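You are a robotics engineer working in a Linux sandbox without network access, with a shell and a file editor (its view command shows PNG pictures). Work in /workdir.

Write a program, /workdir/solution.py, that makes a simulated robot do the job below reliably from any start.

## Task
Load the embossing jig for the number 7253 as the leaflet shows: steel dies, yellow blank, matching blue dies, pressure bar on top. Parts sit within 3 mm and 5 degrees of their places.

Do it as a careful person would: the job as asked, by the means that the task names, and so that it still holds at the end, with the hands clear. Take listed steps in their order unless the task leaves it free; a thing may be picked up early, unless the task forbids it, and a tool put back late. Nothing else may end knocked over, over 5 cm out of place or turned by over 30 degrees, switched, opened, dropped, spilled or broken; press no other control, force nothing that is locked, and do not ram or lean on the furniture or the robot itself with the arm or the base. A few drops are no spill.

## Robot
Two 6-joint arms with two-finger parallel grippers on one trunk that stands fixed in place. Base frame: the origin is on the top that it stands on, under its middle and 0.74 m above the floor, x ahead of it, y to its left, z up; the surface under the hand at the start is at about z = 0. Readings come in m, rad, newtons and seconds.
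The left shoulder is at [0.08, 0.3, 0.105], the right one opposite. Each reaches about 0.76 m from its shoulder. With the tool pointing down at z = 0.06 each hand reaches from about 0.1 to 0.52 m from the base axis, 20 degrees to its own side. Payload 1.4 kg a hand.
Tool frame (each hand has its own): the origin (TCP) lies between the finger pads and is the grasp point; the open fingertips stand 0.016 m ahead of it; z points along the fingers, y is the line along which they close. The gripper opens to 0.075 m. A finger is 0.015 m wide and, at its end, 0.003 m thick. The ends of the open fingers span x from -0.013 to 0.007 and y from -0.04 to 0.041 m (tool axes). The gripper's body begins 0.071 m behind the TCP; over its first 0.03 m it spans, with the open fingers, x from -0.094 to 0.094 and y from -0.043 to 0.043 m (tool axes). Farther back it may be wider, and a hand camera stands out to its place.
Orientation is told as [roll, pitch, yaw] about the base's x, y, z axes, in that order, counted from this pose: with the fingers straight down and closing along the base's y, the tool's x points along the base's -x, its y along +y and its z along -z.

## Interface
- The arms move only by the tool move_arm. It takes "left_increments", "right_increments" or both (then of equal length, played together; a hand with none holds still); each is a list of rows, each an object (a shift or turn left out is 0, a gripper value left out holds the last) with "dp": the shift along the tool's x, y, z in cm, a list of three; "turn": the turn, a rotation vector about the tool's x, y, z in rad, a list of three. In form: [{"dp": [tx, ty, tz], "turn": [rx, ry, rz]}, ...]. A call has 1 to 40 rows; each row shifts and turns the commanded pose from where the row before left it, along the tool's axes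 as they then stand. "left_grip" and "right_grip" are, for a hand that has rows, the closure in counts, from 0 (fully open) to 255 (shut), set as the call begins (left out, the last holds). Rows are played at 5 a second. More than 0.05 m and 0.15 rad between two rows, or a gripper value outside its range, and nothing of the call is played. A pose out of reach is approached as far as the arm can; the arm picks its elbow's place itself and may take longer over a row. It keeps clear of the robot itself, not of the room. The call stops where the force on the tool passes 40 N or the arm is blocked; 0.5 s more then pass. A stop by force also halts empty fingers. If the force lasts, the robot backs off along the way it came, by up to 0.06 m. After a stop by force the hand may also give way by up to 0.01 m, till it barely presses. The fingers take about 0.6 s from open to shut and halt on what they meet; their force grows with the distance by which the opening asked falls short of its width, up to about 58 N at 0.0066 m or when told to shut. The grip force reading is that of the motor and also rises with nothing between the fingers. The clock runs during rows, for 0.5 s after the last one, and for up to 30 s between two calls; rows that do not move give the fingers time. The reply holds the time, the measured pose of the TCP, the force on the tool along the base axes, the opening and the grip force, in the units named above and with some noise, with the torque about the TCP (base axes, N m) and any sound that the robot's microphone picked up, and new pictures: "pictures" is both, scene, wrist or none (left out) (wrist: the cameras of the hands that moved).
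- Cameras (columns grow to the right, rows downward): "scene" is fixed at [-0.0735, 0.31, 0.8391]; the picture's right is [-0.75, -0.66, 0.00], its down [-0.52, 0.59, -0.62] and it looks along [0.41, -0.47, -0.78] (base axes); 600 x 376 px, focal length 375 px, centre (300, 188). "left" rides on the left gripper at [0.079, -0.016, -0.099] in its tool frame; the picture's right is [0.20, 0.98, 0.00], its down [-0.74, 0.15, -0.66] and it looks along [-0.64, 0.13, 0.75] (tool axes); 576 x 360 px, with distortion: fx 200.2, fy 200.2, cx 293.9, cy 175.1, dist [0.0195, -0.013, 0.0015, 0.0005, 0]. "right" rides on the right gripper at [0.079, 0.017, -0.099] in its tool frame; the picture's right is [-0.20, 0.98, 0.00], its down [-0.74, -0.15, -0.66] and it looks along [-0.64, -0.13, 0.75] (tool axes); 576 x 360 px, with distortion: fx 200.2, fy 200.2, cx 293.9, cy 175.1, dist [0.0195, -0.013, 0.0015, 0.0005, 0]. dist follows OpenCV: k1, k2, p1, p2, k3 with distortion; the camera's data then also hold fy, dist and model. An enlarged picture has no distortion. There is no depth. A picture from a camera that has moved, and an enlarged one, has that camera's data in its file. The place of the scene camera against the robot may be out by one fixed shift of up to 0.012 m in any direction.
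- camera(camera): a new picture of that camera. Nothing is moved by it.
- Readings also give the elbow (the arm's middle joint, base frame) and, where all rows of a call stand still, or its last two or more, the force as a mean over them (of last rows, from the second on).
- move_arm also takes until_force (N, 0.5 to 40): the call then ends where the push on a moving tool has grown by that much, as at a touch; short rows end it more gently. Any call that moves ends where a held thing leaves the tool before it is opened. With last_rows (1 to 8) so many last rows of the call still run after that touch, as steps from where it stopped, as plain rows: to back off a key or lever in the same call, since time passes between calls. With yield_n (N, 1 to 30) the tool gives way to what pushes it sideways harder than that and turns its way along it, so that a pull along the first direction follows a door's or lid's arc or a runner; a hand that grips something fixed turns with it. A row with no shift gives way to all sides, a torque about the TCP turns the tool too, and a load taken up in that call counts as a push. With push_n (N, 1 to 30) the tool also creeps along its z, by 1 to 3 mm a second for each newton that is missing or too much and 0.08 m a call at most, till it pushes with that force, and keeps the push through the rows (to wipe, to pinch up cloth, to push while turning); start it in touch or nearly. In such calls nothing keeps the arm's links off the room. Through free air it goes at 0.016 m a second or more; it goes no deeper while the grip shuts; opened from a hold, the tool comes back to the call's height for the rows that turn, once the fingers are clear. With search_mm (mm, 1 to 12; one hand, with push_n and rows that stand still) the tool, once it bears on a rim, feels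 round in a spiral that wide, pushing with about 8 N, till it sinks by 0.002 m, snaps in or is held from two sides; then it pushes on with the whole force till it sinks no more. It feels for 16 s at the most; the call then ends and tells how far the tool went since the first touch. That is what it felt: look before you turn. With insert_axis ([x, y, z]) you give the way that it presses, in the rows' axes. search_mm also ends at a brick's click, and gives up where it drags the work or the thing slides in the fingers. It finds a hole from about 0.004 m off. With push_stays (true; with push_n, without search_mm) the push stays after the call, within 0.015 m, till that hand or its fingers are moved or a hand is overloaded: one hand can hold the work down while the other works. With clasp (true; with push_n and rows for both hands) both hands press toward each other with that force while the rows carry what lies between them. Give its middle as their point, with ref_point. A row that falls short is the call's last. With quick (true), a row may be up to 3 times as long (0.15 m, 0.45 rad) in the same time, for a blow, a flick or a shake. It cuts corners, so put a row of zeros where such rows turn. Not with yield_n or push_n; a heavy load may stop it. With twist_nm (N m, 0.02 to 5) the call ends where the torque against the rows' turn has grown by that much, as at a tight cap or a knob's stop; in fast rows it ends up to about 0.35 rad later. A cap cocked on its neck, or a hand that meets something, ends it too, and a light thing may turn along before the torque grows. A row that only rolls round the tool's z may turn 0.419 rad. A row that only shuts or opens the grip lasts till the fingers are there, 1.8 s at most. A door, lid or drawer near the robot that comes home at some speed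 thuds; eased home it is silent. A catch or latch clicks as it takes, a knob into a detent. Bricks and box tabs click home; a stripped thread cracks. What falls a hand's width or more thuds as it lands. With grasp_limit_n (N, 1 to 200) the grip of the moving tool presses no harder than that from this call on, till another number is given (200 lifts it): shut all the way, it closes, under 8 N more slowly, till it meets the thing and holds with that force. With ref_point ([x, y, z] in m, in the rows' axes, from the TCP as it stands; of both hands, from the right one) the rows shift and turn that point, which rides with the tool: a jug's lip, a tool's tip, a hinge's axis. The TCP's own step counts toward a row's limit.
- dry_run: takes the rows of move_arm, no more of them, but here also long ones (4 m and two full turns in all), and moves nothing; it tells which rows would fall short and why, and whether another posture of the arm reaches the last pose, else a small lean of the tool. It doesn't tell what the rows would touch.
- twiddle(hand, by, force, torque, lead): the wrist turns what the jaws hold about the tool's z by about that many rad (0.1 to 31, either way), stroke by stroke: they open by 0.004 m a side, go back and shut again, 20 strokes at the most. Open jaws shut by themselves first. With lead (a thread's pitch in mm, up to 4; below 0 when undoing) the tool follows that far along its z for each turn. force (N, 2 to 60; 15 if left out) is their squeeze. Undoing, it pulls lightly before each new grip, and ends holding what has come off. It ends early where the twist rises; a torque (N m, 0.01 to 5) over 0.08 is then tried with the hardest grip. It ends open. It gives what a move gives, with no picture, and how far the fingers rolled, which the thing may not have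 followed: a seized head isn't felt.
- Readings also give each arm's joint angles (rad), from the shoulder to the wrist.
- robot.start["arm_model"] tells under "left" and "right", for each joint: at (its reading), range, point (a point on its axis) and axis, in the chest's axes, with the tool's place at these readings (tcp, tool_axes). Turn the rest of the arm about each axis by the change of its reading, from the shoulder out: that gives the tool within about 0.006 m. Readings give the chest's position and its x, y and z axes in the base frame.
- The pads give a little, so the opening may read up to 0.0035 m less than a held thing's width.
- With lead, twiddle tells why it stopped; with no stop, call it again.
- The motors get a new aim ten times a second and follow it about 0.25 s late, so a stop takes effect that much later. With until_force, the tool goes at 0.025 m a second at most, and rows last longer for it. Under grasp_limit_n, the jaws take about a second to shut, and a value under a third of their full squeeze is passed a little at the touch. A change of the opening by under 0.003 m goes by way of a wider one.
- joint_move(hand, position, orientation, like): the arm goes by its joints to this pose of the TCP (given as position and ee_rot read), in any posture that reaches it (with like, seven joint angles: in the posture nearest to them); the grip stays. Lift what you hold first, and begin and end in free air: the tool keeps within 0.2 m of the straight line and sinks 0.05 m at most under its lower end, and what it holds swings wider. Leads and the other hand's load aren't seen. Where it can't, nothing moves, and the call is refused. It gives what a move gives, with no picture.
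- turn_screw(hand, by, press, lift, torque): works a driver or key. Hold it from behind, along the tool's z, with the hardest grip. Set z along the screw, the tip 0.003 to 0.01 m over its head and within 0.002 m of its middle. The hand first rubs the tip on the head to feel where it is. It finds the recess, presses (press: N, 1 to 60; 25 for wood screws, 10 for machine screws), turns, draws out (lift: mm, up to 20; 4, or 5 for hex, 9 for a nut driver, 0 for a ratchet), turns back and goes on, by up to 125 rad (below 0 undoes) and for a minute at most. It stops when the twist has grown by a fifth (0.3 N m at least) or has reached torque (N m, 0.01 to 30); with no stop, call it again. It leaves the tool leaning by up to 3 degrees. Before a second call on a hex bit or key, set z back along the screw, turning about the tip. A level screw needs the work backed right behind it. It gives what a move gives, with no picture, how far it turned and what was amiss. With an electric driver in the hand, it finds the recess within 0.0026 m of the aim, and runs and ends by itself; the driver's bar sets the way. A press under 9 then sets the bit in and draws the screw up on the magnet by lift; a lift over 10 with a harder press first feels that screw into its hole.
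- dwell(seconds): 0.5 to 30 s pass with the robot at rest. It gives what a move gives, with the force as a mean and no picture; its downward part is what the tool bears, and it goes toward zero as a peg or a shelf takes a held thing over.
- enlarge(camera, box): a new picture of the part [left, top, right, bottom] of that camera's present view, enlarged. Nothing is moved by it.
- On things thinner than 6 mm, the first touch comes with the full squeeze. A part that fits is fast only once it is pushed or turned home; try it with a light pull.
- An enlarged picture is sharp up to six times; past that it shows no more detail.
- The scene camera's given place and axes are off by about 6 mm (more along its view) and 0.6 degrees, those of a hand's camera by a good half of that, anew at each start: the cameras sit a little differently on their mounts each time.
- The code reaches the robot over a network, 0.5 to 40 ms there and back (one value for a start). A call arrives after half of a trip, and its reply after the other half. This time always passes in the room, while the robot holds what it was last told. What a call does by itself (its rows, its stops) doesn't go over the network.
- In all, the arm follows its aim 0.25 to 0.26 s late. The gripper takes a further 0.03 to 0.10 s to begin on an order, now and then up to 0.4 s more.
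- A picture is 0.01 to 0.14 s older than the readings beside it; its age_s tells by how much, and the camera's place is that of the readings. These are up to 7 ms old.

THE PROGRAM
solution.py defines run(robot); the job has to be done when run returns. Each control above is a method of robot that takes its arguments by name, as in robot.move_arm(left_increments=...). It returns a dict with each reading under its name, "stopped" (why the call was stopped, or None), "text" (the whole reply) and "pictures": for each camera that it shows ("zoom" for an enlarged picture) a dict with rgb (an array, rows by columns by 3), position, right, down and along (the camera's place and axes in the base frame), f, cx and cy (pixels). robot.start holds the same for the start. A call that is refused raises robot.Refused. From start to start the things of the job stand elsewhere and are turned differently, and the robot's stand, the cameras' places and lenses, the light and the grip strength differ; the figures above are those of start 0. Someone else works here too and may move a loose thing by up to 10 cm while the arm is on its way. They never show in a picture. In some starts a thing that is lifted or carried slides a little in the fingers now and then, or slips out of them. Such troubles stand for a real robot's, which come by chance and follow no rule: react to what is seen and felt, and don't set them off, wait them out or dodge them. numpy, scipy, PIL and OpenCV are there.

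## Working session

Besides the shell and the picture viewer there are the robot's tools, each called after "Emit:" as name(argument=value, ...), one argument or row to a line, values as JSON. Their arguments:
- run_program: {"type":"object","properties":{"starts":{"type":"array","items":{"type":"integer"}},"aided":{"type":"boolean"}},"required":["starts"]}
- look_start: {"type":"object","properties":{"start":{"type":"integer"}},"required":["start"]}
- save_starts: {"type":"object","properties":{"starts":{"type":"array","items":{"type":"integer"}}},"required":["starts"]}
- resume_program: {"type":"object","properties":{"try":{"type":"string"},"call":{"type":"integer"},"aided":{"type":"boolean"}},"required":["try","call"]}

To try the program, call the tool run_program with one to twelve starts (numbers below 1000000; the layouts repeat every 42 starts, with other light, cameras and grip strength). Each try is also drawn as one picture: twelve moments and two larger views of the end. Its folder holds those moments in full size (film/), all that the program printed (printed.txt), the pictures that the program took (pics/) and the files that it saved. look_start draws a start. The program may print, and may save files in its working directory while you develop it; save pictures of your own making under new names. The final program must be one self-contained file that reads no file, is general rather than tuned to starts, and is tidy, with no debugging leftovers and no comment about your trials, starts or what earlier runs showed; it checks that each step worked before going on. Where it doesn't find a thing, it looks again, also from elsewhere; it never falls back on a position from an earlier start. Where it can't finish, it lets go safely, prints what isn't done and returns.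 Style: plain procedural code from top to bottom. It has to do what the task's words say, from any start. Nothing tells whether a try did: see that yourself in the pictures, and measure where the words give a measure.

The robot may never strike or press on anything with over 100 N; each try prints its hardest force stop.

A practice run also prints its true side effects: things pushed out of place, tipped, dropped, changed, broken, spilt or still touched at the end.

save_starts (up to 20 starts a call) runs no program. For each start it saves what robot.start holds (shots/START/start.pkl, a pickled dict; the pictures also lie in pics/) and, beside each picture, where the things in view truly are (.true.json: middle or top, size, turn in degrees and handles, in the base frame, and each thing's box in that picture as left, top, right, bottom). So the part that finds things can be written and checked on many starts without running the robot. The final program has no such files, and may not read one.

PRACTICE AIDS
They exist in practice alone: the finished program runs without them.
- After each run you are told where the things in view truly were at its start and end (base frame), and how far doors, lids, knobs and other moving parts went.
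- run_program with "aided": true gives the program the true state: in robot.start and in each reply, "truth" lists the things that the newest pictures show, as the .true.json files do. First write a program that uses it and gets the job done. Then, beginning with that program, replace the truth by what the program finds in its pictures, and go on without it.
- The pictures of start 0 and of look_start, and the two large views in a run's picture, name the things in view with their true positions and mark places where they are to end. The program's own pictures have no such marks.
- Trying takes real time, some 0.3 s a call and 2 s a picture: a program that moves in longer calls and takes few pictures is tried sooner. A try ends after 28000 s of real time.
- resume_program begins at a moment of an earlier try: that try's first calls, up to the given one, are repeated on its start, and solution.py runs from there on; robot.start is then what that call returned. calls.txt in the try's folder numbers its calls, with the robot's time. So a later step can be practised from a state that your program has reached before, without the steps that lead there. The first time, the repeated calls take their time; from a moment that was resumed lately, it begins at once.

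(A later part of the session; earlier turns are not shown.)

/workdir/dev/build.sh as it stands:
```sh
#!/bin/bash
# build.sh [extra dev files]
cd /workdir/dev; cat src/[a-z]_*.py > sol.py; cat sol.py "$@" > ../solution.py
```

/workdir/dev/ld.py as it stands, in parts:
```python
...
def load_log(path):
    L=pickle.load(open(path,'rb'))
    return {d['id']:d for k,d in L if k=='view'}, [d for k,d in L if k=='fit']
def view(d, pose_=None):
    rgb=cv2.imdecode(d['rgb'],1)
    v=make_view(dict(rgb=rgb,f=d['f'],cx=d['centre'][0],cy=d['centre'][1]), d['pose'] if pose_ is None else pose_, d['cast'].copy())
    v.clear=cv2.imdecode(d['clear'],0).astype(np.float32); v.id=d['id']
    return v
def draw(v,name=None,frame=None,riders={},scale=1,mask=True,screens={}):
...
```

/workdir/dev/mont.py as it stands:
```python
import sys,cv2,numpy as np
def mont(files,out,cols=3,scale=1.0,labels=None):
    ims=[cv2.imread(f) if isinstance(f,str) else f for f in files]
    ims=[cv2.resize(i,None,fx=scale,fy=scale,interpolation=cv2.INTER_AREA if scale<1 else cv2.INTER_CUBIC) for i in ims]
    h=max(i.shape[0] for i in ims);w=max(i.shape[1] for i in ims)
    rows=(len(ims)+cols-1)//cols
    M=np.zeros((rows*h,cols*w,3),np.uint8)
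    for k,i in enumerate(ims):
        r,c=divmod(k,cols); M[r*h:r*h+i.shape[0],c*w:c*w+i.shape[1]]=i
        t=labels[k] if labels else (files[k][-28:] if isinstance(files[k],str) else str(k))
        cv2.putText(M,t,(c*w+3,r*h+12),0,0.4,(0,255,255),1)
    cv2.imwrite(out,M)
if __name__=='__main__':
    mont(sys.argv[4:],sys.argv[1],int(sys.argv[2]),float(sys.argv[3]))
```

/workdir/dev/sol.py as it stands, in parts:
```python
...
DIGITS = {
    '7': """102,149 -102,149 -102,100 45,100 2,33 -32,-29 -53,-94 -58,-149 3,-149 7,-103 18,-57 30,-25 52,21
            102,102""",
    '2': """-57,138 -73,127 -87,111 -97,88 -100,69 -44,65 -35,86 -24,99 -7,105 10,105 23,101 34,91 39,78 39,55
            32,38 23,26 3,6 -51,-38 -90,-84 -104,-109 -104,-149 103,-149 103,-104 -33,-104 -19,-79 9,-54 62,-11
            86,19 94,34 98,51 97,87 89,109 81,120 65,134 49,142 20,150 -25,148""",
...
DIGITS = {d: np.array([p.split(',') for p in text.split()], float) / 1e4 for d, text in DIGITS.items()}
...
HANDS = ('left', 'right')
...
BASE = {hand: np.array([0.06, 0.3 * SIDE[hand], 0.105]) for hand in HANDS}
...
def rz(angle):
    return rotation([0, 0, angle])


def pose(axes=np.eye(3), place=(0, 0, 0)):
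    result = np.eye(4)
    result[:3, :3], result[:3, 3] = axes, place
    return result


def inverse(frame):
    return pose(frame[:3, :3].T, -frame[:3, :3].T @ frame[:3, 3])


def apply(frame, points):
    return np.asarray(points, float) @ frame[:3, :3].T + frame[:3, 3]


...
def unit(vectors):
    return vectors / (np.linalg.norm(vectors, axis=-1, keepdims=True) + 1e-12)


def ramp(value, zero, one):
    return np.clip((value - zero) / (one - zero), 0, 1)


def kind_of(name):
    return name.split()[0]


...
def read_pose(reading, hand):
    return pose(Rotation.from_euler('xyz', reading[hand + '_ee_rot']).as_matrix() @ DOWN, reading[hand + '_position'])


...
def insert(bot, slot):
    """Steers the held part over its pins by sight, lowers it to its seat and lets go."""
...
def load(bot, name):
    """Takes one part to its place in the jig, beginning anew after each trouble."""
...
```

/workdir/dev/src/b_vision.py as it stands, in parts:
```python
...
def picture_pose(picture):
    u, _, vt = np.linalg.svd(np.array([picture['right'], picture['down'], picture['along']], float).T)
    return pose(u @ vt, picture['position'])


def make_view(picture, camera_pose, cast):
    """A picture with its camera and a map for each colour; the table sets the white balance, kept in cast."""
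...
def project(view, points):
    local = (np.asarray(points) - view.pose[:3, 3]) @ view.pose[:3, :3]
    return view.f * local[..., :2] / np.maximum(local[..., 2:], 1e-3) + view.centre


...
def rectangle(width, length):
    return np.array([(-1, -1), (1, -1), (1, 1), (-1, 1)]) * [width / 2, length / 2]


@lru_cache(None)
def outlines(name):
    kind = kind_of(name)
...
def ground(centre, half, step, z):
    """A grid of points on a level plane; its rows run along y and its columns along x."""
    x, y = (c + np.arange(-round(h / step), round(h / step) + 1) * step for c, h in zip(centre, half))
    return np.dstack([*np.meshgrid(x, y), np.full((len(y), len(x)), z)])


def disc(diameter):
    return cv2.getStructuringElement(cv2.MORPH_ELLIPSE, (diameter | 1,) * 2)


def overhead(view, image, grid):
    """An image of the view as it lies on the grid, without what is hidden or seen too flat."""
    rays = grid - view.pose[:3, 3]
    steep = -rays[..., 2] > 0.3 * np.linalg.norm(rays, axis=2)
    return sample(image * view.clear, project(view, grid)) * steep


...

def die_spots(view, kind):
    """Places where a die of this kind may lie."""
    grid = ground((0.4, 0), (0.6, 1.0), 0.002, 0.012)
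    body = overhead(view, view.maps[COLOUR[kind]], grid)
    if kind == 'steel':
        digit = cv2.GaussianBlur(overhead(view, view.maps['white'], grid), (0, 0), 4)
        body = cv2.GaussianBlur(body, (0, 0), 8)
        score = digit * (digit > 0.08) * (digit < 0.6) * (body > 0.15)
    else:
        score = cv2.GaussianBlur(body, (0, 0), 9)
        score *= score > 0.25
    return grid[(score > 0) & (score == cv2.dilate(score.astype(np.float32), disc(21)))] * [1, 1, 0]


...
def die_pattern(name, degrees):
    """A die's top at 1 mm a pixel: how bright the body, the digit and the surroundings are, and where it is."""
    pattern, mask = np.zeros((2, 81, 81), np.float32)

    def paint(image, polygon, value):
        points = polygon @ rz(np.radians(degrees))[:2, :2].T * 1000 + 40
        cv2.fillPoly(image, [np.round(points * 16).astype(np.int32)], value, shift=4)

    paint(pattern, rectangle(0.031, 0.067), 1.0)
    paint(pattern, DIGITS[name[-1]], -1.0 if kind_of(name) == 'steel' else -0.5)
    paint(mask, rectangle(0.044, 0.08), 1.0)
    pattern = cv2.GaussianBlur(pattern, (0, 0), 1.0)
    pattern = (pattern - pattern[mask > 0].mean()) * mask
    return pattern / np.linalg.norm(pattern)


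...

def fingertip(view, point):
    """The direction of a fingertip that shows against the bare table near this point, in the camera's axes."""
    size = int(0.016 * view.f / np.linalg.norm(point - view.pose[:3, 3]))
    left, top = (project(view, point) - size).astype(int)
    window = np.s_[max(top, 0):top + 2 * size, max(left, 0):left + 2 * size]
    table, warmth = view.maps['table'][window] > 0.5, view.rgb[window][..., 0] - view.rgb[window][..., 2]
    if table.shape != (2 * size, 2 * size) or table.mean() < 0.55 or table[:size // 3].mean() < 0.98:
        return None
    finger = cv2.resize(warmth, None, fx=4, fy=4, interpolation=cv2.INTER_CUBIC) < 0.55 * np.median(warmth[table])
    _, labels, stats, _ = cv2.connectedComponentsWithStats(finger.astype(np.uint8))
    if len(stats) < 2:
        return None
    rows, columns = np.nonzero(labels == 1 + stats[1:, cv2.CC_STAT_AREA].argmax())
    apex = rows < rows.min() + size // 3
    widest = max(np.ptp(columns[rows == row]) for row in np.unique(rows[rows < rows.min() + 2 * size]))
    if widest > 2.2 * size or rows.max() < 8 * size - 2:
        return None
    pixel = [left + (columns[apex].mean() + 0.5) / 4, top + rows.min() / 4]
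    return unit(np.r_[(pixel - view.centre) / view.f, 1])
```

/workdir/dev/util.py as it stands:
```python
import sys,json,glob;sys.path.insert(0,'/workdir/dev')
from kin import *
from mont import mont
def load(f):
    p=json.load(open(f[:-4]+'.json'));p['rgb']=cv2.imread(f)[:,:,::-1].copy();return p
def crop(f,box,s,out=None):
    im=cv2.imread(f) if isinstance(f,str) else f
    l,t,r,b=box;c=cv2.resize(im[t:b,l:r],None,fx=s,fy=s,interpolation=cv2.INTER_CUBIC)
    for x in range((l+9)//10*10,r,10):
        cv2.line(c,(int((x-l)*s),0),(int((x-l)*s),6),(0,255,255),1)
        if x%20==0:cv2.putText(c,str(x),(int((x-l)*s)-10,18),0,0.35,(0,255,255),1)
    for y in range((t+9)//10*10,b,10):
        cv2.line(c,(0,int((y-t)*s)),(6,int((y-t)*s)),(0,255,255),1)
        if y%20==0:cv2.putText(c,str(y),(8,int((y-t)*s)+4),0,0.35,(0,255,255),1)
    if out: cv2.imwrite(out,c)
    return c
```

View /workdir/dev/o1.png

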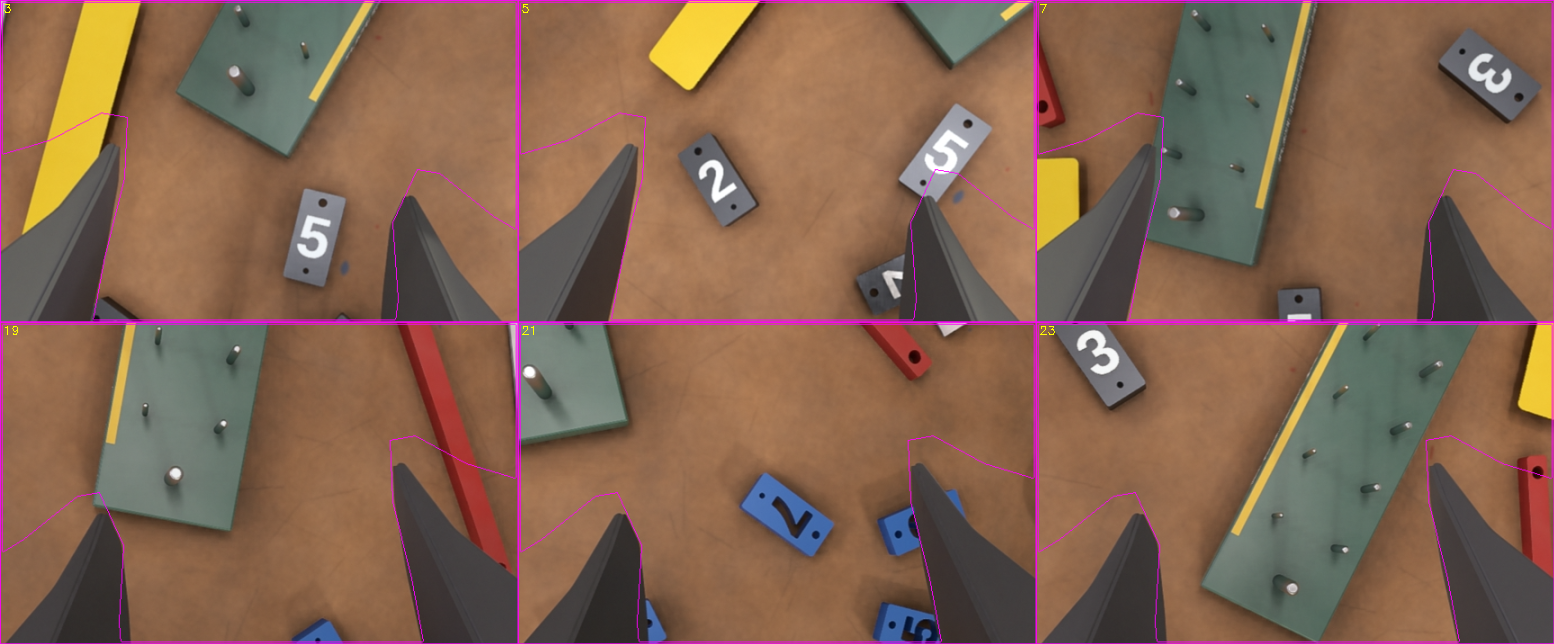

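View /workdir/dev/o2.png

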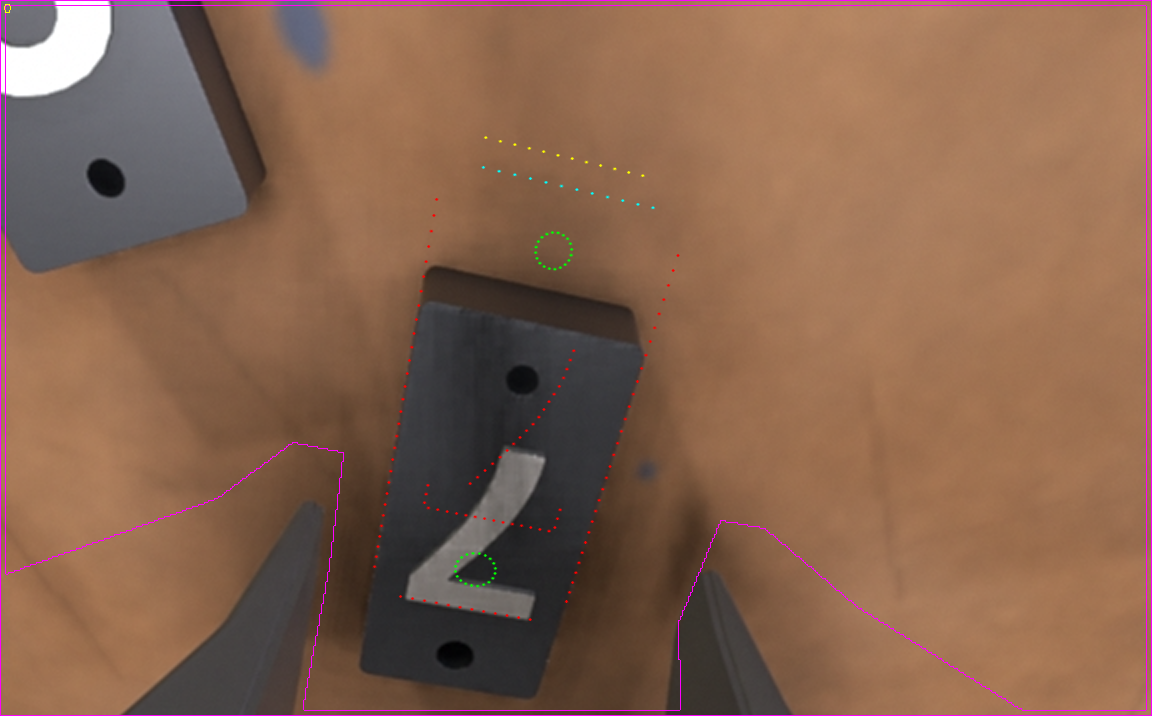

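```bash
cd /workdir/dev; python3 - <<'E'
import re
p='src/b_vision.py'; s=open(p).read()
a=s.index('def die_spots'); b=s.index('@lru_cache(None)\ndef die_pattern')
s=s[:a]+'''def turned_patch(polygon, degrees, step, half):
    """A picture, 2 * half + 1 pixels wide, of a polygon turned about its middle."""
    points = polygon @ rz(np.radians(degrees))[:2, :2].T / step + half
    return cv2.fillPoly(np.zeros((2 * half + 1,) * 2, np.float32), [np.round(points * 16).astype(np.int32)], 1.0, shift=4)


def die_spots(view, kind):
    """Places within the arms' reach where a patch of a die's size and colour lies on the table or on the jig."""
    grid, maps = ground((0.38, 0), (0.45, 1.05), 0.003, 0.012), view.maps
    body = overhead(view, np.minimum(maps['grey'] + maps['white'], 1) if kind == 'steel' else maps['blue'], grid)
    around, score = overhead(view, np.maximum(maps['table'], maps['green']), grid), 0
    for degrees in range(0, 180, 15):
        top, gap, wide = (turned_patch(rectangle(0.026 + more, 0.06 + more), degrees, 0.003, 20) for more in (0, 0.022, 0.04))
        inside, outside = cv2.filter2D(body, -1, top / top.sum()), cv2.filter2D(around, -1, (wide - gap) / (wide - gap).sum())
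        score = np.maximum(score, inside * ramp(outside, 0.25, 0.65))
    score *= np.min([np.linalg.norm(grid[..., :2] - base[:2], axis=2) for base in BASE.values()], 0) < 0.8
    peaks = (score > 0.4) & (score == cv2.dilate(score, disc(15)))
    return (grid[peaks] * [1, 1, 0])[np.argsort(-score[peaks])]


'''+s[b:]
a=s.index('    pattern, mask = np.zeros((2, 81, 81)'); b=s.index('    pattern = cv2.GaussianBlur(pattern, (0, 0), 1.0)')
s=s[:a]+'''    top, digit, mask = (turned_patch(polygon, degrees, 0.001, 40)
                        for polygon in (rectangle(0.031, 0.067), DIGITS[name[-1]], rectangle(0.044, 0.08)))
    pattern = top - digit * (2 if kind_of(name) == 'steel' else 1.5)
'''+s[b:]
s=s.replace("if widest > 2.2 * size or","if widest > 4 * size or")
open(p,'w').write(s)
E
./build.sh; cat > u2.py <<'E'
from ld import *
import time
V,F=load_log('log010.pkl')
T={'steel':[(263,272),(424,293),(292,183),(138,6)],'blue':[(391,-295),(486,-360),(436,-434),(232,-304)]}
for i,d in V.items():
    if d['f']<380 and (d['camera']=='scene' or d['f']<210):
        v=view(d); out=[]; t=time.time()
        for k in T:
            for s in die_spots(v,k):
                e=min(np.linalg.norm(np.array(p)-1000*s[:2]) for p in T[k])
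                out.append('%s%s'%(k[0], '%.0f'%e if e<35 else '!%s'%(1000*s[:2]).round()))
        print(i,d['camera'],'%.2f'%(time.time()-t),' '.join(out))
for i in (3,5,7,9,11,13,15,19,21,23,25,27,29,31):
    d=V[i]; v=view(d); m=inverse(d['tool'])@v.pose; o=[]
    for side in (-1,1):
        tip=np.array([0.006, side*(d['width']/2+0.002),0.013])
        r=fingertip(v,apply(d['tool'],tip))
        o.append(None if r is None else np.degrees(np.cross(r,unit(apply(inverse(m),tip)))).round(2))
    np.set_printoptions(precision=2); print(i,o)
E
python3 u2.py
```

```text
153 left 0.61 s13 s20 s![  71. -183.] s![41. 39.] s![ 626. -249.] s![ 578. -201.] s![ 662. -270.] s![380.  96.] s![596. -84.] s![293. -63.] s![269. -90.] s![ 284. -129.] s![599. -39.] b![ 464. -324.] b![ 377. -261.] b![ 230. -258.]
156 left 0.58 s![ 77. 228.] s![ 77. 231.] s![296. -63.] s6 s![41.  9.] s![ 635. -261.] s![ 602. -237.] s![368.  84.] s![ 707. -306.] s![ 608. -153.] s![ 65. 432.] s![596. 123.] s![593.  48.] b8 b5
160 left 0.59 s![ 74. 222.] s10 s![356.  72.] s15 s![ 593. -240.] s![ 623. -285.] s![ 656. -312.] s![ 599. -108.] s![ 383. -312.] s![ 656. -693.] s![599. -69.] s![ 596. -177.] s![ 311. -123.] s![ 305. -150.] s![ 269. -156.] s![590.  21.] s![353. -63.] b5
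163 left 0.58 s3 s![ 68. 231.] s3 s![ 437. -432.] s![  83. -219.] s![ 392. -300.] s![ 242. -312.] s![ 638. -279.] s![ 608. -237.] s![ 494. -372.] s![374.  72.] s![ 602. -105.] s![  86. -336.] s![302. -90.] s![605. -54.] s![587.  63.] b12
168 right 0.60 s1 s9 s![674. 333.] s![ 269. -129.] s18 s![ 26. -15.] s![584. 150.] s![584. -24.] s![677. 198.] s![566.  12.] s![566.  54.] b28
171 right 0.59 s![  71. -216.] s8 s9 s7 s![704. 384.] s![308. -15.] s![38.  6.] s![767. 408.] s![608. 177.] s25 s![830. 315.] s![ 596. -195.] s![830. 471.] s![ 608. -135.] s![686. 213.] s![  44. -414.] s![  80. -348.] s![593. -99.]
175 right 0.63 s![320. -66.] s![629. 531.] s![701. 378.] s8 s![  71. -213.] s6 s![665. 585.] s![761. 408.] s7 s![608. 177.] s![629. 759.] s![830. 462.] s![605. -12.] s![830. 348.] s![686. 237.] s![596.  63.] b![608. 420.] b![704. 495.]
178 right 0.65 s![  71. -225.] s![ 272. -117.] s![605. 528.] s![692. 366.] s8 s![650. 582.] s![ 89. 225.] s8 s9 s![752. 393.] s![602. 171.] s![617. 735.] s![731. 423.] s![605.  -9.] s![728. 735.] s![ 92. 342.] s![650. 459.] s![686. 240.] s![590.  36.] b![602. 411.] b6
184 left 0.61 s![ 350. 1002.] s![362. 996.] s![365. 996.] s![368. 996.] s![371. 996.] s![344. 999.] s![347. 999.] s![350. 999.] s![353. 999.] s![356. 999.] s![359. 999.] s![362. 999.] s![365. 999.] s![368. 999.] s![371. 999.] s![ 347. 1002.] s![359. 996.] s![ 353. 1002.] s![ 356. 1002.] s![ 359. 1002.] s![ 362. 1002.] s![ 365. 1002.] s![ 368. 1002.] s![ 371. 1002.] s![ 353. 1005.] s![ 356. 1005.] s![ 359. 1005.] s![ 362. 1005.] s![ 365. 1005.] s![ 368. 1005.] s![ 371. 1005.] s![ 353. 1008.] s![365. 990.] s![368. 984.] s![371. 984.] s![350. 987.] s![353. 987.] s![356. 987.] s![359. 987.] s![362. 987.] s![365. 987.] s![368. 987.] s![371. 987.] s![350. 990.] s![353. 990.] s![356.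 990.] s![359. 990.] s![362. 990.] s![ 356. 1008.] s![368. 990.] s![371. 990.] s![347. 993.] s![350. 993.] s![353. 993.] s![356. 993.] s![359. 993.] s![362. 993.] s![365. 993.] s![368. 993.] s![371. 993.] s![347. 996.] s![350. 996.] s![353. 996.] s![356. 996.] s![ 353. 1026.] s![ 365. 1020.] s![ 368. 1020.] s![ 371. 1020.] s![ 344. 1023.] s![ 347. 1023.] s![ 350. 1023.] s![ 353. 1023.] s![ 356. 1023.] s![ 359. 1023.] s![ 362. 1023.] s![ 365. 1023.] s![ 368. 1023.] s![ 371. 1023.] s![ 347. 1026.] s![ 350. 1026.] s![ 362. 1020.] s![ 356. 1026.] s![ 359. 1026.] s![ 362. 1026.] s![ 365. 1026.] s![ 368. 1026.] s![ 347. 1029.] s![ 350. 1029.] s![ 353. 1029.] s![ 356. 1029.] s![ 359. 1029.] s![ 362. 1029.] s![ 365. 1029.] s![ 368. 1029.] s![ 371. 1029.] s![ 347. 1032.] s![ 368. 1014.] s![ 359. 1008.] s![ 362. 1008.] s![ 365. 1008.] s![ 368. 1008.] s![ 371. 1008.] s![ 356. 1011.] s![ 359. 1011.] s![ 362. 1011.] s![ 365. 1011.] s![ 368. 1011.] s![ 371. 1011.] s![ 356. 1014.] s![ 359. 1014.] s![ 362. 1014.] s![ 365. 1014.] s![ 353. 1032.] s![ 371. 1014.] s![ 350. 1017.] s![ 353. 1017.] s![ 356. 1017.] s![ 359. 1017.] s![ 362. 1017.] s![ 365. 1017.] s![ 368. 1017.] s![ 371. 1017.] s![ 344. 1020.] s![ 347. 1020.] s![ 350. 1020.] s![ 353. 1020.] s![ 356. 1020.] s![ 359. 1020.] s![ 350. 1032.] s![ 356. 1035.] s![ 353. 1035.] s![ 350. 1035.] s![ 347. 1035.] s![ 371. 1032.] s![ 368. 1032.] s![ 365. 1032.] s![ 362. 1032.] s![ 359. 1032.] s![ 356. 1032.] s![ 359. 1035.] s![365. 984.] s![371. 945.] s![368. 951.] s![371. 951.] s![368. 954.] s![371. 954.] s![365. 957.] s![368. 957.] s![371. 957.] s![ 347. 1041.] s![ 344. 1038.] s![ 347. 1038.] s![ 350. 1038.] s![ 353. 1038.] s![ 356. 1038.] s![ 359. 1038.] s![ 362. 1038.] s![ 365. 1038.] s![ 368. 1038.] s![362. 984.] s![ 350. 1041.] s![ 353.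 1041.] s![ 356. 1041.] s![ 359. 1041.] s![ 353. 1044.] s![ 371. 1035.] s![ 368. 1035.] s![ 365. 1035.] s![ 362. 1035.] s![371. 972.] s![365. 978.] s![362. 978.] s![359. 978.] s![356. 978.] s![371. 975.] s![368. 975.] s![365. 975.] s![362. 975.] s![359. 975.] s![368. 978.] s![368. 972.] s![365. 972.] s![362. 972.] s![359. 972.] s![371. 969.] s![368. 969.] s![365. 969.] s![362. 969.] s![371. 966.] s![359. 984.] s![368. 960.] s![371. 960.] s![365. 963.] s![368. 963.] s![371. 963.] s![362. 966.] s![365. 966.] s![368. 966.] s![365. 960.] s![356. 984.] s![353. 984.] s![371. 981.] s![368. 981.] s![365. 981.] s![362. 981.] s![359. 981.] s![356. 981.] s![371. 978.] s![383. 912.] s![377. 900.] s![380. 912.] s![377. 912.] s![374. 912.] s![383. 909.] s![380. 909.] s![377. 909.] s![374. 909.] s![383. 906.] s![380. 906.] s![377. 906.] s![383. 903.] s![380. 903.] s![377. 903.] s![383. 900.] s![380. 900.] s![377. 885.] s![383. 897.] s![380. 897.] s![377. 897.] s![383. 894.] s![380. 894.] s![377. 894.] s![383. 891.] s![380. 891.] s![377. 891.] s![383. 888.] s![380. 888.] s![377. 888.] s![383. 885.] s![380. 885.] s![374. 918.] s![383. 876.] s![377. 879.] s![380. 879.] s![383. 879.] s![377. 882.] s![380. 882.] s![383. 882.] s![374. 915.] s![377. 915.] s![380. 915.] s![383. 915.] s![380. 876.] s![377. 918.] s![380. 918.] s![383. 918.] s![374. 921.] s![377. 921.] s![380. 921.] s![383. 921.] s![374. 924.] s![377. 924.] s![380. 924.] s![383. 924.] s![377. 876.] s![383. 873.] s![380. 873.] s![377. 873.] s![383. 870.] s![380. 870.] s![377. 870.] s![383. 867.] s![380. 867.] s![377. 867.] s![413. 846.] s9 s6 s![581. 777.] s![581. 543.] s12 s![ 5. 42.] s![635. 552.] s![578. 849.] s![392. 672.] s25 s![365.  24.] s![-70. 135.] s![641. 777.] b![569. 429.] b![389. 729.] b![398. 630.] b![413. 651.]
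218 left 0.60 s6 s6 s![677. 378.] s8 s![596. 174.] s![605. 525.] s![29. 30.] s![716. 756.] s![296. -90.] s![365.  75.] s![368.  48.] s![ 269. -120.] s![341. -54.] s![641. 177.] s![575.  99.] b![686. 495.] b![578. 426.]
271 left 0.62 s3 s6 s1 s![  71. -201.] s6 s![35. 24.] s![602. 171.] s![350. 105.] s![593. -90.] s![ 11. -36.] s![ 308. -132.] s![593. -42.] s![-70. 111.] s![689. 174.] s![-70. 183.] s![293. -69.] s![581.  66.]
273 left 0.59 s6 s![  71. -216.] s![38.  9.] s3 s![ 653. -258.] s![ 602. -216.] s![ 716. -297.] s![608. -84.] s![293. -72.] s![359.  78.] s![ 275. -102.] s![308. -21.] s![ 287. -144.] s![326.  33.] b12 b13 b14 b![ 428. -399.]
281 right 0.62 s![ 17. -57.] s![ 656. -690.] s![ -70. -114.] s![ -70. -153.] s![ 281. -123.] s![149. -33.] b4 b5 b8 b9
285 right 0.59 s![ 617. -225.] s10 s![ 308. -132.] s![ 278. -108.] s![ 38. -33.] s![ 680. -225.] s![ 716. -300.] s![ 719. -225.] s![  77. -213.] s![ 596. -168.] s![ -67. -171.] s![ -70. -171.] b4 b8 b4
287 right 0.60 s![ 284. -135.] s![ 287. -135.] s![ 296. -138.] s![ 284. -132.] s![ 281. -132.] s![ 296. -135.] s![ 293. -135.] s![ 290. -135.] s![ 290. -132.] s![ 287. -132.] s![ 293. -132.] s![ 290. -129.] s![ 287. -129.] s![ 284. -129.] s![ 299. -132.] s![ 296. -132.] s![ 287. -126.] s![ 290. -126.] s![ 293. -126.] s![ 296. -126.] s![ 299. -126.] s![ 293. -129.] s![ 296. -129.] s![ 302. -129.] s![ 305. -126.] s![ 302. -126.] s![ 281. -123.] s![ 296. -123.] s![ 293. -123.] s![ 290. -123.] s![ 287. -123.] s![ 284. -123.] s![ 302. -120.] s![ 281. -117.] s![ 284. -117.] s![ 287. -117.] s![ 293. -117.] s![ 299. -123.] s![ 302. -123.] s![ 305. -123.] s![ 278. -120.] s![ 281. -120.] s![ 284. -120.] s![ 287. -120.] s![ 290. -120.] s![ 293. -120.] s![ 296. -120.] s![ 299. -120.] s![ 284. -114.] s![ 302. -117.] s![ 305. -117.]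 s![ 281. -114.] s![ 290. -114.] s![ 290. -117.] s![ 296. -117.] s![ 299. -117.] s![ 293. -114.] s![ 287. -114.] s![ 287. -111.] s![ 284. -111.] s![ 305. -114.] s![ 302. -114.] s![ 299. -114.] s![ 296. -114.] s![ 296. -111.] s![ 299. -111.] s![ 287. -108.] s![ 290. -108.] s![ 293. -108.] s![ 287. -105.] s![ 290. -111.] s![ 293. -111.] s![ 290. -105.] s6 s![ 38. -21.] s![602. -60.] s![602. -15.] s![ -70. -135.] s![ 605. -120.] s![ -70. -204.] s![ -67. -204.] s![383.  33.] s![ 728. -228.] s![587.  42.] s![ 605. -153.] b8 b![ 269. -294.]
289 right 0.61 s5 s![692. 378.] s3 s![ 68. 210.] s2 s4 s![38. -3.] s![287. -84.] s![728. 426.] s![752. 402.] s![587. 156.] s![701. 225.] b![599. 423.] b![692. 498.]
294 left 0.60 s5 s![ 74. 372.] s10 s![ 92. 300.]
3 [None, array([ 0.53,  1.74, -0.01])]
5 [None, None]
7 [None, array([ 0.53,  1.74, -0.01])]
9 [array([ 0.81, -0.13,  0.2 ]), None]
11 [None, array([ 0.51,  1.74, -0.01])]
13 [None, None]
15 [array([ 0.81, -0.13,  0.2 ]), None]
19 [None, None]
21 [array([ 0.02, -1.22, -0.09]), array([ 0.48,  0.52, -0.05])]
23 [array([ 0.02, -1.22, -0.09]), None]
25 [None, None]
27 [None, None]
29 [array([ 0.02, -1.22, -0.09]), None]
31 [array([ 0.02, -1.22, -0.09]), None]
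```

```bash
cd /workdir/dev; cat > u3.py <<'E'
from ld import *
from mont import mont
V,F=load_log('log010.pkl')
ims=[]
for i in (163,178,287):
    v=view(V[i]); m=v.maps
    lab=np.dstack([m['blue']*255+m['white']*255+m['grey']*120, m['green']*200+m['yellow']*255+m['white']*255+m['grey']*120+m['table']*60, m['red']*255+m['yellow']*255+m['white']*255+m['grey']*120+m['table']*110])
    ims+= [draw(v), np.clip(lab,0,255).astype(np.uint8)]
mont(ims,'o1.png',2,1.2)
E
python3 u3.py
```

```text
(no output)
```

View /workdir/dev/o1.png

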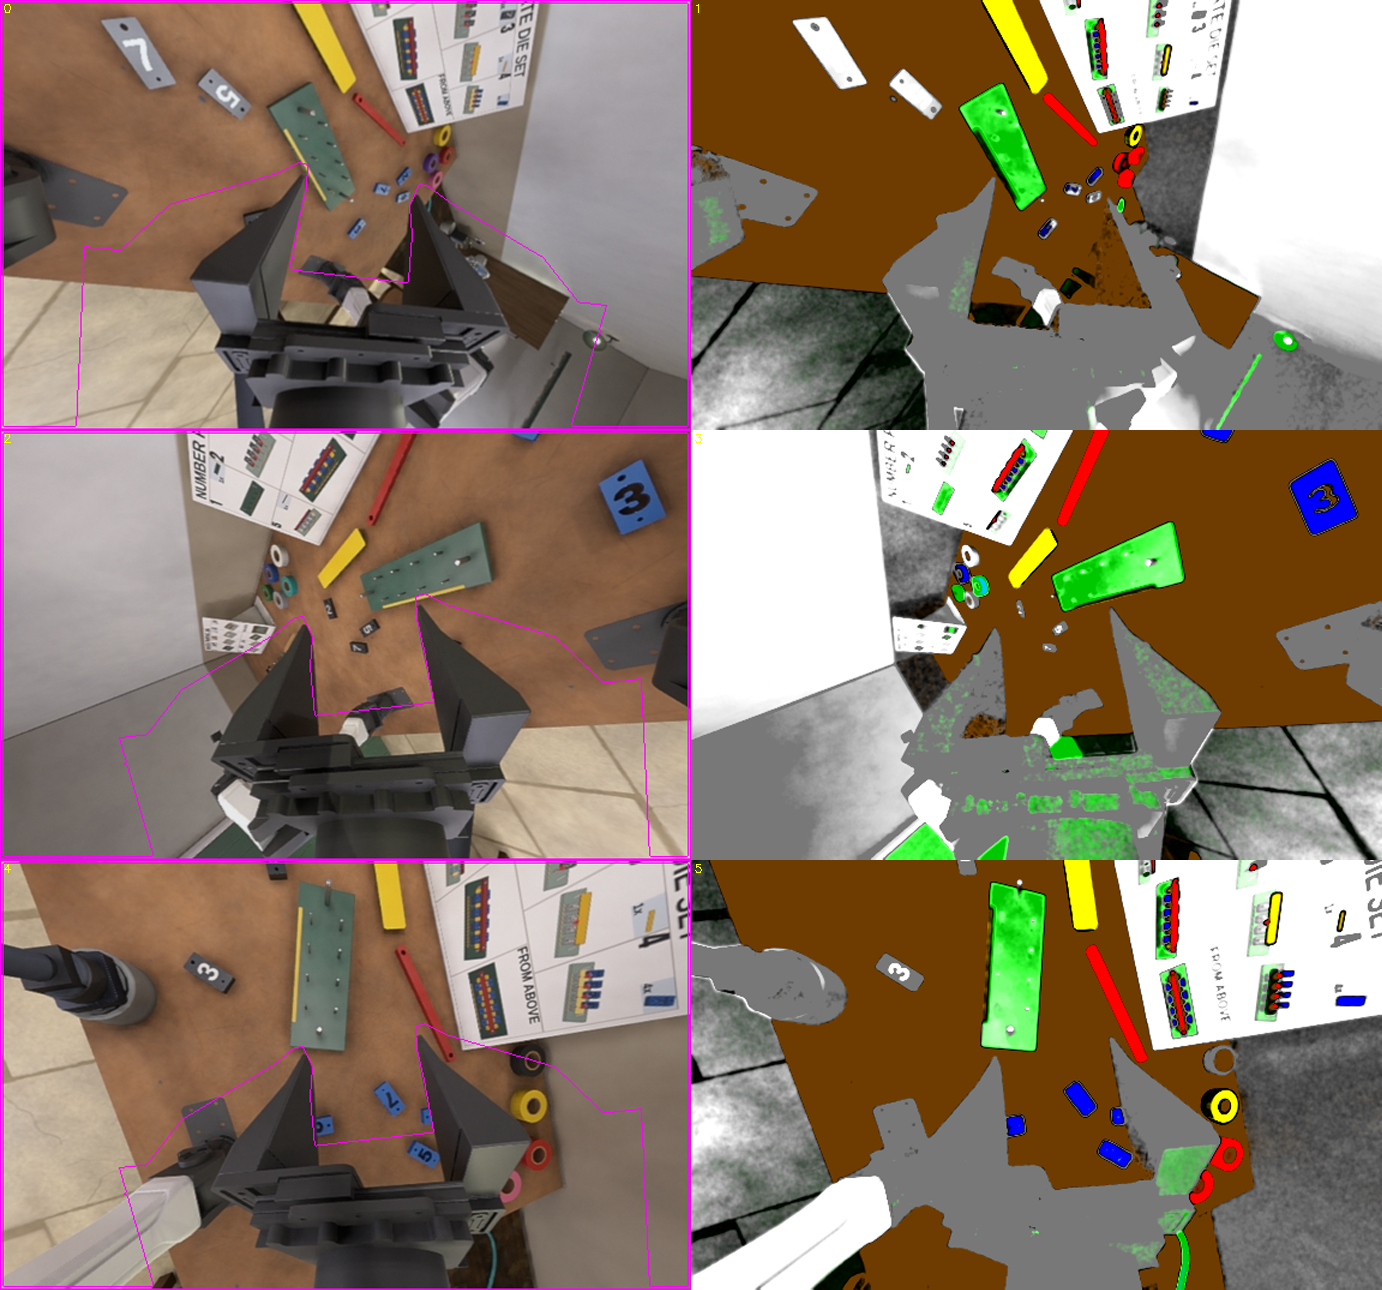

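```bash
cd /workdir/dev; python3 - <<'E'
p='src/b_vision.py'; s=open(p).read()
a=s.index('def die_spots'); b=s.index('@lru_cache(None)\ndef die_pattern')
s=s[:a]+'''def die_spots(view, kind):
    """Places within the arms' reach where a patch of a die's size and colour lies on the bare table."""
    grid, maps = ground((0.42, 0), (0.42, 1.05), 0.003, 0.012), view.maps
    shade = np.minimum(maps['grey'] + maps['white'], 1) if kind == 'steel' else maps['blue']
    body, table, score = overhead(view, shade, grid), overhead(view, maps['table'], grid), 0
    for degrees in range(0, 180, 15):
        top, gap, wide = (turned_patch(rectangle(0.026 + more, 0.06 + more), degrees, 0.003, 20)
                          for more in (0, 0.024, 0.04))
        around = cv2.filter2D(table, -1, (wide - gap) / (wide - gap).sum())
        score = np.maximum(score, cv2.filter2D(body, -1, top / top.sum()) * ramp(around, 0.5, 0.85))
    score *= np.min([np.linalg.norm(grid[..., :2] - base[:2], axis=2) for base in BASE.values()], 0) < 0.8
    spots = []
    while score.max() > 0.35 and len(spots) < 6:
        spots.append(grid.reshape(-1, 3)[score.argmax()] * [1, 1, 0])
        score *= np.linalg.norm(grid - spots[-1], axis=2) > 0.04
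    return spots


'''+s[b:]
open(p,'w').write(s)
E
./build.sh; python3 u2.py | head -18 | cut -c1-200; cat > u4.py <<'E'
from ld import *
from mont import mont
V,F=load_log('log010.pkl')
ims=[]
for i in (3,5,7,9,13,19,21,25,27):
    d=V[i]; v=view(d)
    for side in (-1,1):
        point=apply(d['tool'],np.array([0.006, side*(d['width']/2+0.002),0.013]))
        size = int(0.016 * v.f / np.linalg.norm(point - v.pose[:3, 3]))
        left, top = (project(v, point) - size).astype(int)
        w=np.s_[top:top+2*size,left:left+2*size]
        t=v.maps['table'][w]>0.5
        print(i,side,size,'%.2f %.2f'%(t.mean(),t[:size//3].mean()),fingertip(v,point) is not None, end=' | ')
        ims.append(cv2.resize(v.rgb[w][...,::-1].astype(np.uint8),(200,200),interpolation=cv2.INTER_CUBIC))
mont(ims,'o1.png',6,1)
E
python3 u4.py
```

```text
153 left 0.59 s14 s20 s![  72. -177.] s![120.  51.] s![174.  -3.] s30 b![ 465. -324.] b![ 378. -261.] b32 b![ 354. -231.]
156 left 0.57 s7 s![ 75. 222.] s![117.  36.] s![171. -18.] s![45.  9.] b7 b4 b![ 519. -372.] b![ 366. -261.]
160 left 0.56 s10 s26 s![ 78. 210.] s![294. 135.] s![ 381. -300.] b4
163 left 0.54 s4 s1 s![ 441. -432.] s![ 396. -297.] s![ 69. 219.] s![ 417. -402.]
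168 right 0.55 s3 s9 s23 s![672. 327.] s![111.  30.] s![ 0. 45.] b![ 363. -264.]
171 right 0.55 s9 s8 s![  69. -207.] s![699. 381.] s![765. 408.] s35
175 right 0.55 s6 s7 s![699. 372.] s8 s![762. 405.] s![  81. -213.] b![603. 408.]
178 right 0.55 s9 s9 s7 s![690. 360.] s![  78. -219.] b6
184 left 0.56 s8 s5 s![582. 543.] s14 s![429. 840.] s![234. 243.] b![570. 429.]
218 left 0.56 s7 s5 s7 s![675. 384.] s![729. 381.] s![609. 525.] b![690. 480.] b![579. 429.] b![624. 447.]
271 left 0.54 s3 s7 s6 s11 s![  69. -195.] s![114.  39.]
273 left 0.58 s7 s![  69. -204.] s10 s![114.  33.] s![171. -18.] s![39. 18.] b12 b10 b14 b![ 378. -249.] b![ 525. -357.] b31
281 right 0.54 b1 b4 b8 b7 b![ 462. -462.] b![ 522. -366.]
285 right 0.57 s13 s![ 717. -300.] s26 s![171. -33.] s![ 42. -39.] b4 b5 b20 b![ 528. -360.] b34 b![ 450. -357.]
287 right 0.54 s7 s![171. -24.] s32 s![ 45. -18.] b6 b![ 372. -261.]
289 right 0.55 s6 s4 s1 s4 s![684. 375.] s![747. 402.] b![588. 414.] b![693. 489.]
294 left 0.54 s1 s15 s![ 81. 372.] s![240. 243.]
3 [None, array([ 0.53,  1.74, -0.01])]
3 -1 72 0.49 0.52 False | 3 1 67 0.87 1.00 True | 5 -1 72 0.86 0.84 False | 5 1 67 0.61 0.51 False | 7 -1 72 0.49 0.66 False | 7 1 67 0.87 1.00 True | 9 -1 72 0.92 1.00 True | 9 1 67 0.69 1.00 False | 13 -1 72 0.24 0.25 False | 13 1 67 0.81 0.67 False | 19 -1 67 0.63 0.58 False | 19 1 71 0.70 0.74 False | 21 -1 67 0.85 1.00 True | 21 1 71 0.85 1.00 True | 25 -1 67 0.76 1.00 False | 25 1 71 0.75 1.00 False | 27 -1 67 0.65 0.01 False | 27 1 71 0.71 0.72 False | 
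```

View /workdir/dev/o1.png

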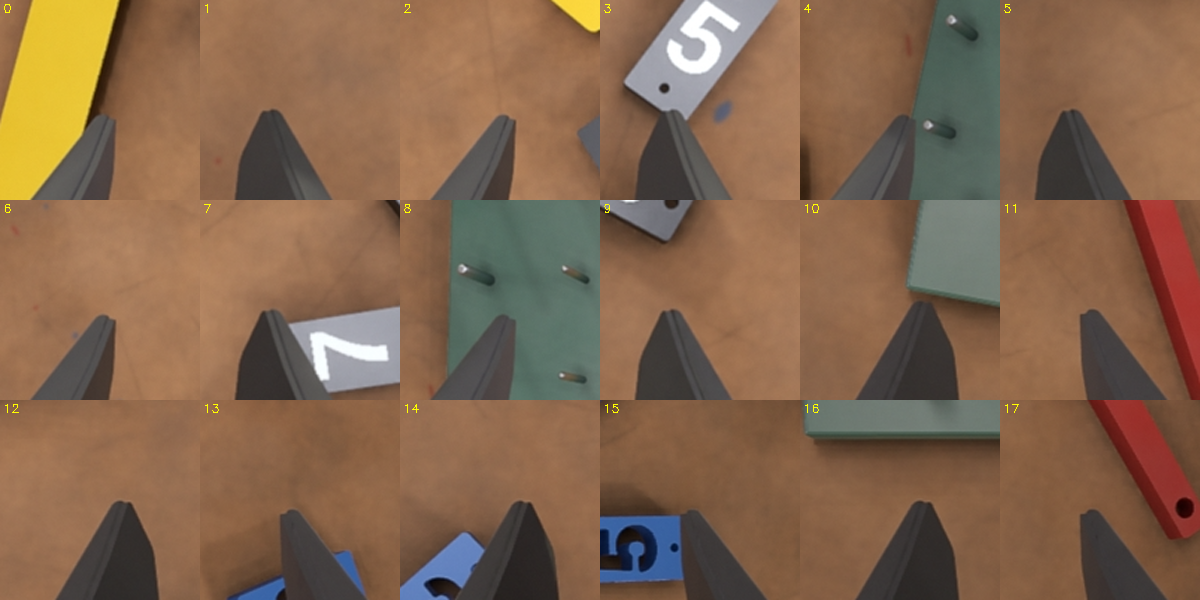

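```bash
cd /workdir/dev; python3 - <<'E'
p='src/b_vision.py'; s=open(p).read()
s=s.replace("""    spots = []
    while score""","""    score, spots = score * (score >= cv2.dilate(score, disc(13))), []
    while score""")
a=s.index('def fingertip')
s=s[:a]+'''def fingertip(view, point):
    """The direction, in the camera's axes, of a fingertip that shows against the table near this point."""
    size = int(0.016 * view.f / np.linalg.norm(point - view.pose[:3, 3]))
    left, top = np.maximum(project(view, point) - size, 0).astype(int)
    window = np.s_[top:top + 2 * size, left:left + 2 * size]
    table, warmth = view.maps['table'][window] > 0.5, view.rgb[window][..., 0] - view.rgb[window][..., 2]
    if table.mean() < 0.4:
        return None
    cool = cv2.resize(warmth, None, fx=4, fy=4, interpolation=cv2.INTER_CUBIC) < 0.55 * np.median(warmth[table])
    labels = cv2.connectedComponents(cool.astype(np.uint8))[1]
    rows, columns = np.nonzero(labels == 1 + np.bincount(labels[-1], minlength=2)[1:].argmax())
    millimetre = size / 4
    widths = [np.sum(rows == rows.min(initial=10000) + int(depth * millimetre)) / millimetre for depth in (1, 4, 7)]
    if not (1.5 < widths[0] < 4 and 3 < widths[1] < 8 and 5 < widths[2] < 12):
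        return None
    pixel = [left + (columns[rows < rows.min() + 1.3 * millimetre].mean() + 0.5) / 4, top + rows.min() / 4]
    return unit(np.r_[(pixel - view.centre) / view.f, 1])


'''
open(p,'w').write(s)
E
./build.sh; python3 u2.py | cut -c1-200; python3 - <<'E'
import json,glob,numpy as np
import sys; sys.path.insert(0,'/workdir/dev')
import inspect
print(open('/workdir/dev/t9.py').read()[:1500])
E
```

```text
153 left 0.58 s14 s20 s![  72. -177.] s![45. 39.] b![ 465. -324.] b![ 378. -261.]
156 left 0.57 s7 s![ 75. 222.] s![45.  9.] b7 b4
160 left 0.56 s10 s26 s![ 78. 210.] s![ 381. -300.] b4
163 left 0.58 s4 s1 s![ 441. -432.] s![ 396. -297.] s![ 69. 219.] s![ 258. -300.]
168 right 0.58 s3 s9 s23 s![672. 327.] s![ 0. 45.] s![ 24. -24.] b![ 363. -264.]
171 right 0.58 s9 s8 s![  69. -207.] s![699. 381.] s![765. 408.] s![45.  6.]
175 right 0.60 s6 s7 s![699. 372.] s8 s![762. 405.] s![  81. -213.] b![603. 408.]
178 right 0.59 s9 s9 s7 s![690. 360.] s![  78. -219.] b6
184 left 0.60 s8 s5 s![582. 543.] s14 s![429. 840.] s![624. 534.] b![570. 429.]
218 left 0.60 s7 s5 s7 s![675. 384.] s![729. 381.] s![609. 525.] b![690. 480.] b![579. 429.] b![624. 447.]
271 left 0.59 s3 s7 s6 s11 s![  69. -195.] s![39. 24.]
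273 left 0.58 s7 s![  69. -204.] s10 s![39. 18.] b12 b10 b14
281 right 0.57 b1 b4 b8 b7
285 right 0.60 s13 s![ 717. -300.] s![ 42. -39.] b4 b5 b20
287 right 0.57 s7 s![ 45. -18.] b6
289 right 0.58 s6 s4 s1 s4 s![684. 375.] s![747. 402.] b![588. 414.] b![693. 489.]
294 left 0.56 s1 s15 s![ 81. 372.]
3 [None, array([ 0.53,  1.74, -0.01])]
5 [array([ 0.81, -0.15,  0.2 ]), None]
7 [None, array([ 0.53,  1.74, -0.01])]
9 [array([ 0.81, -0.13,  0.2 ]), None]
11 [array([ 0.91, -0.14,  0.23]), array([ 0.51,  1.74, -0.01])]
13 [None, array([ 0.53,  1.74, -0.01])]
15 [array([ 0.81, -0.13,  0.2 ]), None]
19 [array([-0.07, -1.29, -0.12]), array([ 0.5 ,  0.53, -0.05])]
21 [array([ 0.02, -1.22, -0.09]), array([ 0.48,  0.52, -0.05])]
23 [array([ 0.02, -1.22, -0.09]), array([ 0.48,  0.55, -0.04])]
25 [None, None]
27 [array([ 0.04, -1.22, -0.08]), array([ 0.5 ,  0.53, -0.05])]
29 [array([ 0.02, -1.22, -0.09]), None]
31 [array([ 0.02, -1.22, -0.09]), array([ 0.46,  0.55, -0.03])]
from util import *
def truth(s):
    out={}
    for c in('scene','left','right'):
        for t in json.load(open(f'../shots/{s}/pics/000_{c}.true.json'))['things']: out[(t['name'],*t['centre'])]=t
    return list(out.values())
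def P(t,z): return pose(rz(np.radians(t['yaw'])),[*t['centre'][:2],z])
def up(T,dz): T=T.copy();T[2,3]+=dz;return T
def ok(h,T,dz): return reach_margin(h,T)>0.03 and reach_margin(h,up(T,dz))>0.03
if __name__=='__main__':
  for s in range(32):
    L=truth(s);jig=[t for t in L if 'jig' in t['name']][0];J=P(jig,0);leaf=[t for t in L if 'leaf' in t['name'] or 'card' in t['name']]
    txt=[];k={'steel die':0,'nylon die':0}
    for t in L:
        n=t['name']
        if n in k: x=(k[n]-1.5)*.05;k[n]+=1;yaws=(90,-90,0,180);z0=.018;z1=.035 if n[0]=='s' else .052;S=[J@pose(p=[x,0,z1])];dz=.04 if n[0]=='s' else .025
        elif n in('plate blank','pressure bar'): yaws=(0,180);z0=.03 if n[1]=='l' else .018;z1=.044 if n[1]=='l' else .066;S=[J@pose(rz(a),[0,0,z1]) for a in(0,np.pi)];dz=.03
        else: continue
        best=None;bp=None;bl=None
        for p in (0,-10,10,-20,20,25,30,35,40,45,50):
            for h in BASE:
                for y in yaws:
                    G=tool_down(0,0,0,np.radians(y),-np.radians(p))
                    a=ok(h,P(t,z0)@G,.03);b=any(ok(h,T@G,dz) for T in S) and (y in(90,-90) or n not in k)
                    if a and bp is None: bp=f'{h[0]}{p}'
                    if b and bl is None: bl=f'{h[0]}{p}'
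                    if a a
```

```bash
cd /workdir/dev; cat > u5.py <<'E'
from ld import *
np.set_printoptions(precision=1)
R={h:[] for h in HANDS}
for s in range(32):
    st=pickle.load(open(f'../shots/{s}/start.pkl','rb'))
    for h in HANDS:
        p=dict(st['pictures'][h]); K=np.array([[p['f'],0,p['cx']-.5],[0,p.get('fy',p['f']),p['cy']-.5],[0,0,1]])
        K2=np.array([[600,0,864-.5],[0,600,540-.5],[0,0,1]])
        m1,m2=cv2.initUndistortRectifyMap(K,np.array(p['dist']),None,K2,(1728,1080),cv2.CV_32FC1)
        q=dict(rgb=cv2.remap(p['rgb'],m1,m2,cv2.INTER_CUBIC),f=600,cx=864,cy=540)
        v=make_view(q,picture_pose(p),np.zeros(2)); tool=read_pose(st,h); m=inverse(tool)@v.pose
        rays={};tips={}
        for side in(-1,1):
            tips[side]=np.array([0.006, side*(st[h+'_gripper_width']/2+0.002),0.013])
            r=fingertip(v,apply(tool,tips[side]))
            if r is not None: rays[side]=np.eye(3)-np.outer(*[m[:3,:3]@r]*2)
        if len(rays)==2:
            place=np.linalg.solve(sum(rays.values()),sum(rays[k]@tips[k] for k in rays))
            R[h].append(1000*(place-m[:3,3])@m[:3,:3])
            if s==1: print(h,R[h][-1])
for h in HANDS: print(h,len(R[h]),np.mean(R[h],0),np.std(R[h],0)); print(np.array(R[h])[:,2])
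E
python3 u5.py
```

```text
left 20 [0.9 1.4 0.2] [2.9 2.2 6.3]
[-1.6  2.8  3.9 -0.9  2.6 -7.9 -4.8 -0.8  2.  -1.8 -2.3 -2.1 -6.2  0.5  2.1 -1.  23.4  5.2 -5.1 -3.5]
right 18 [-0.3  1.4 -1.3] [2.  2.8 3.9]
[-5.   0.3  8.7 -5.9  3.6  1.9 -3.2  4.1 -5.3 -5.9 -1.8 -2.1 -5.4 -4.4  0.5 -1.2 -3.1  0.6]
```

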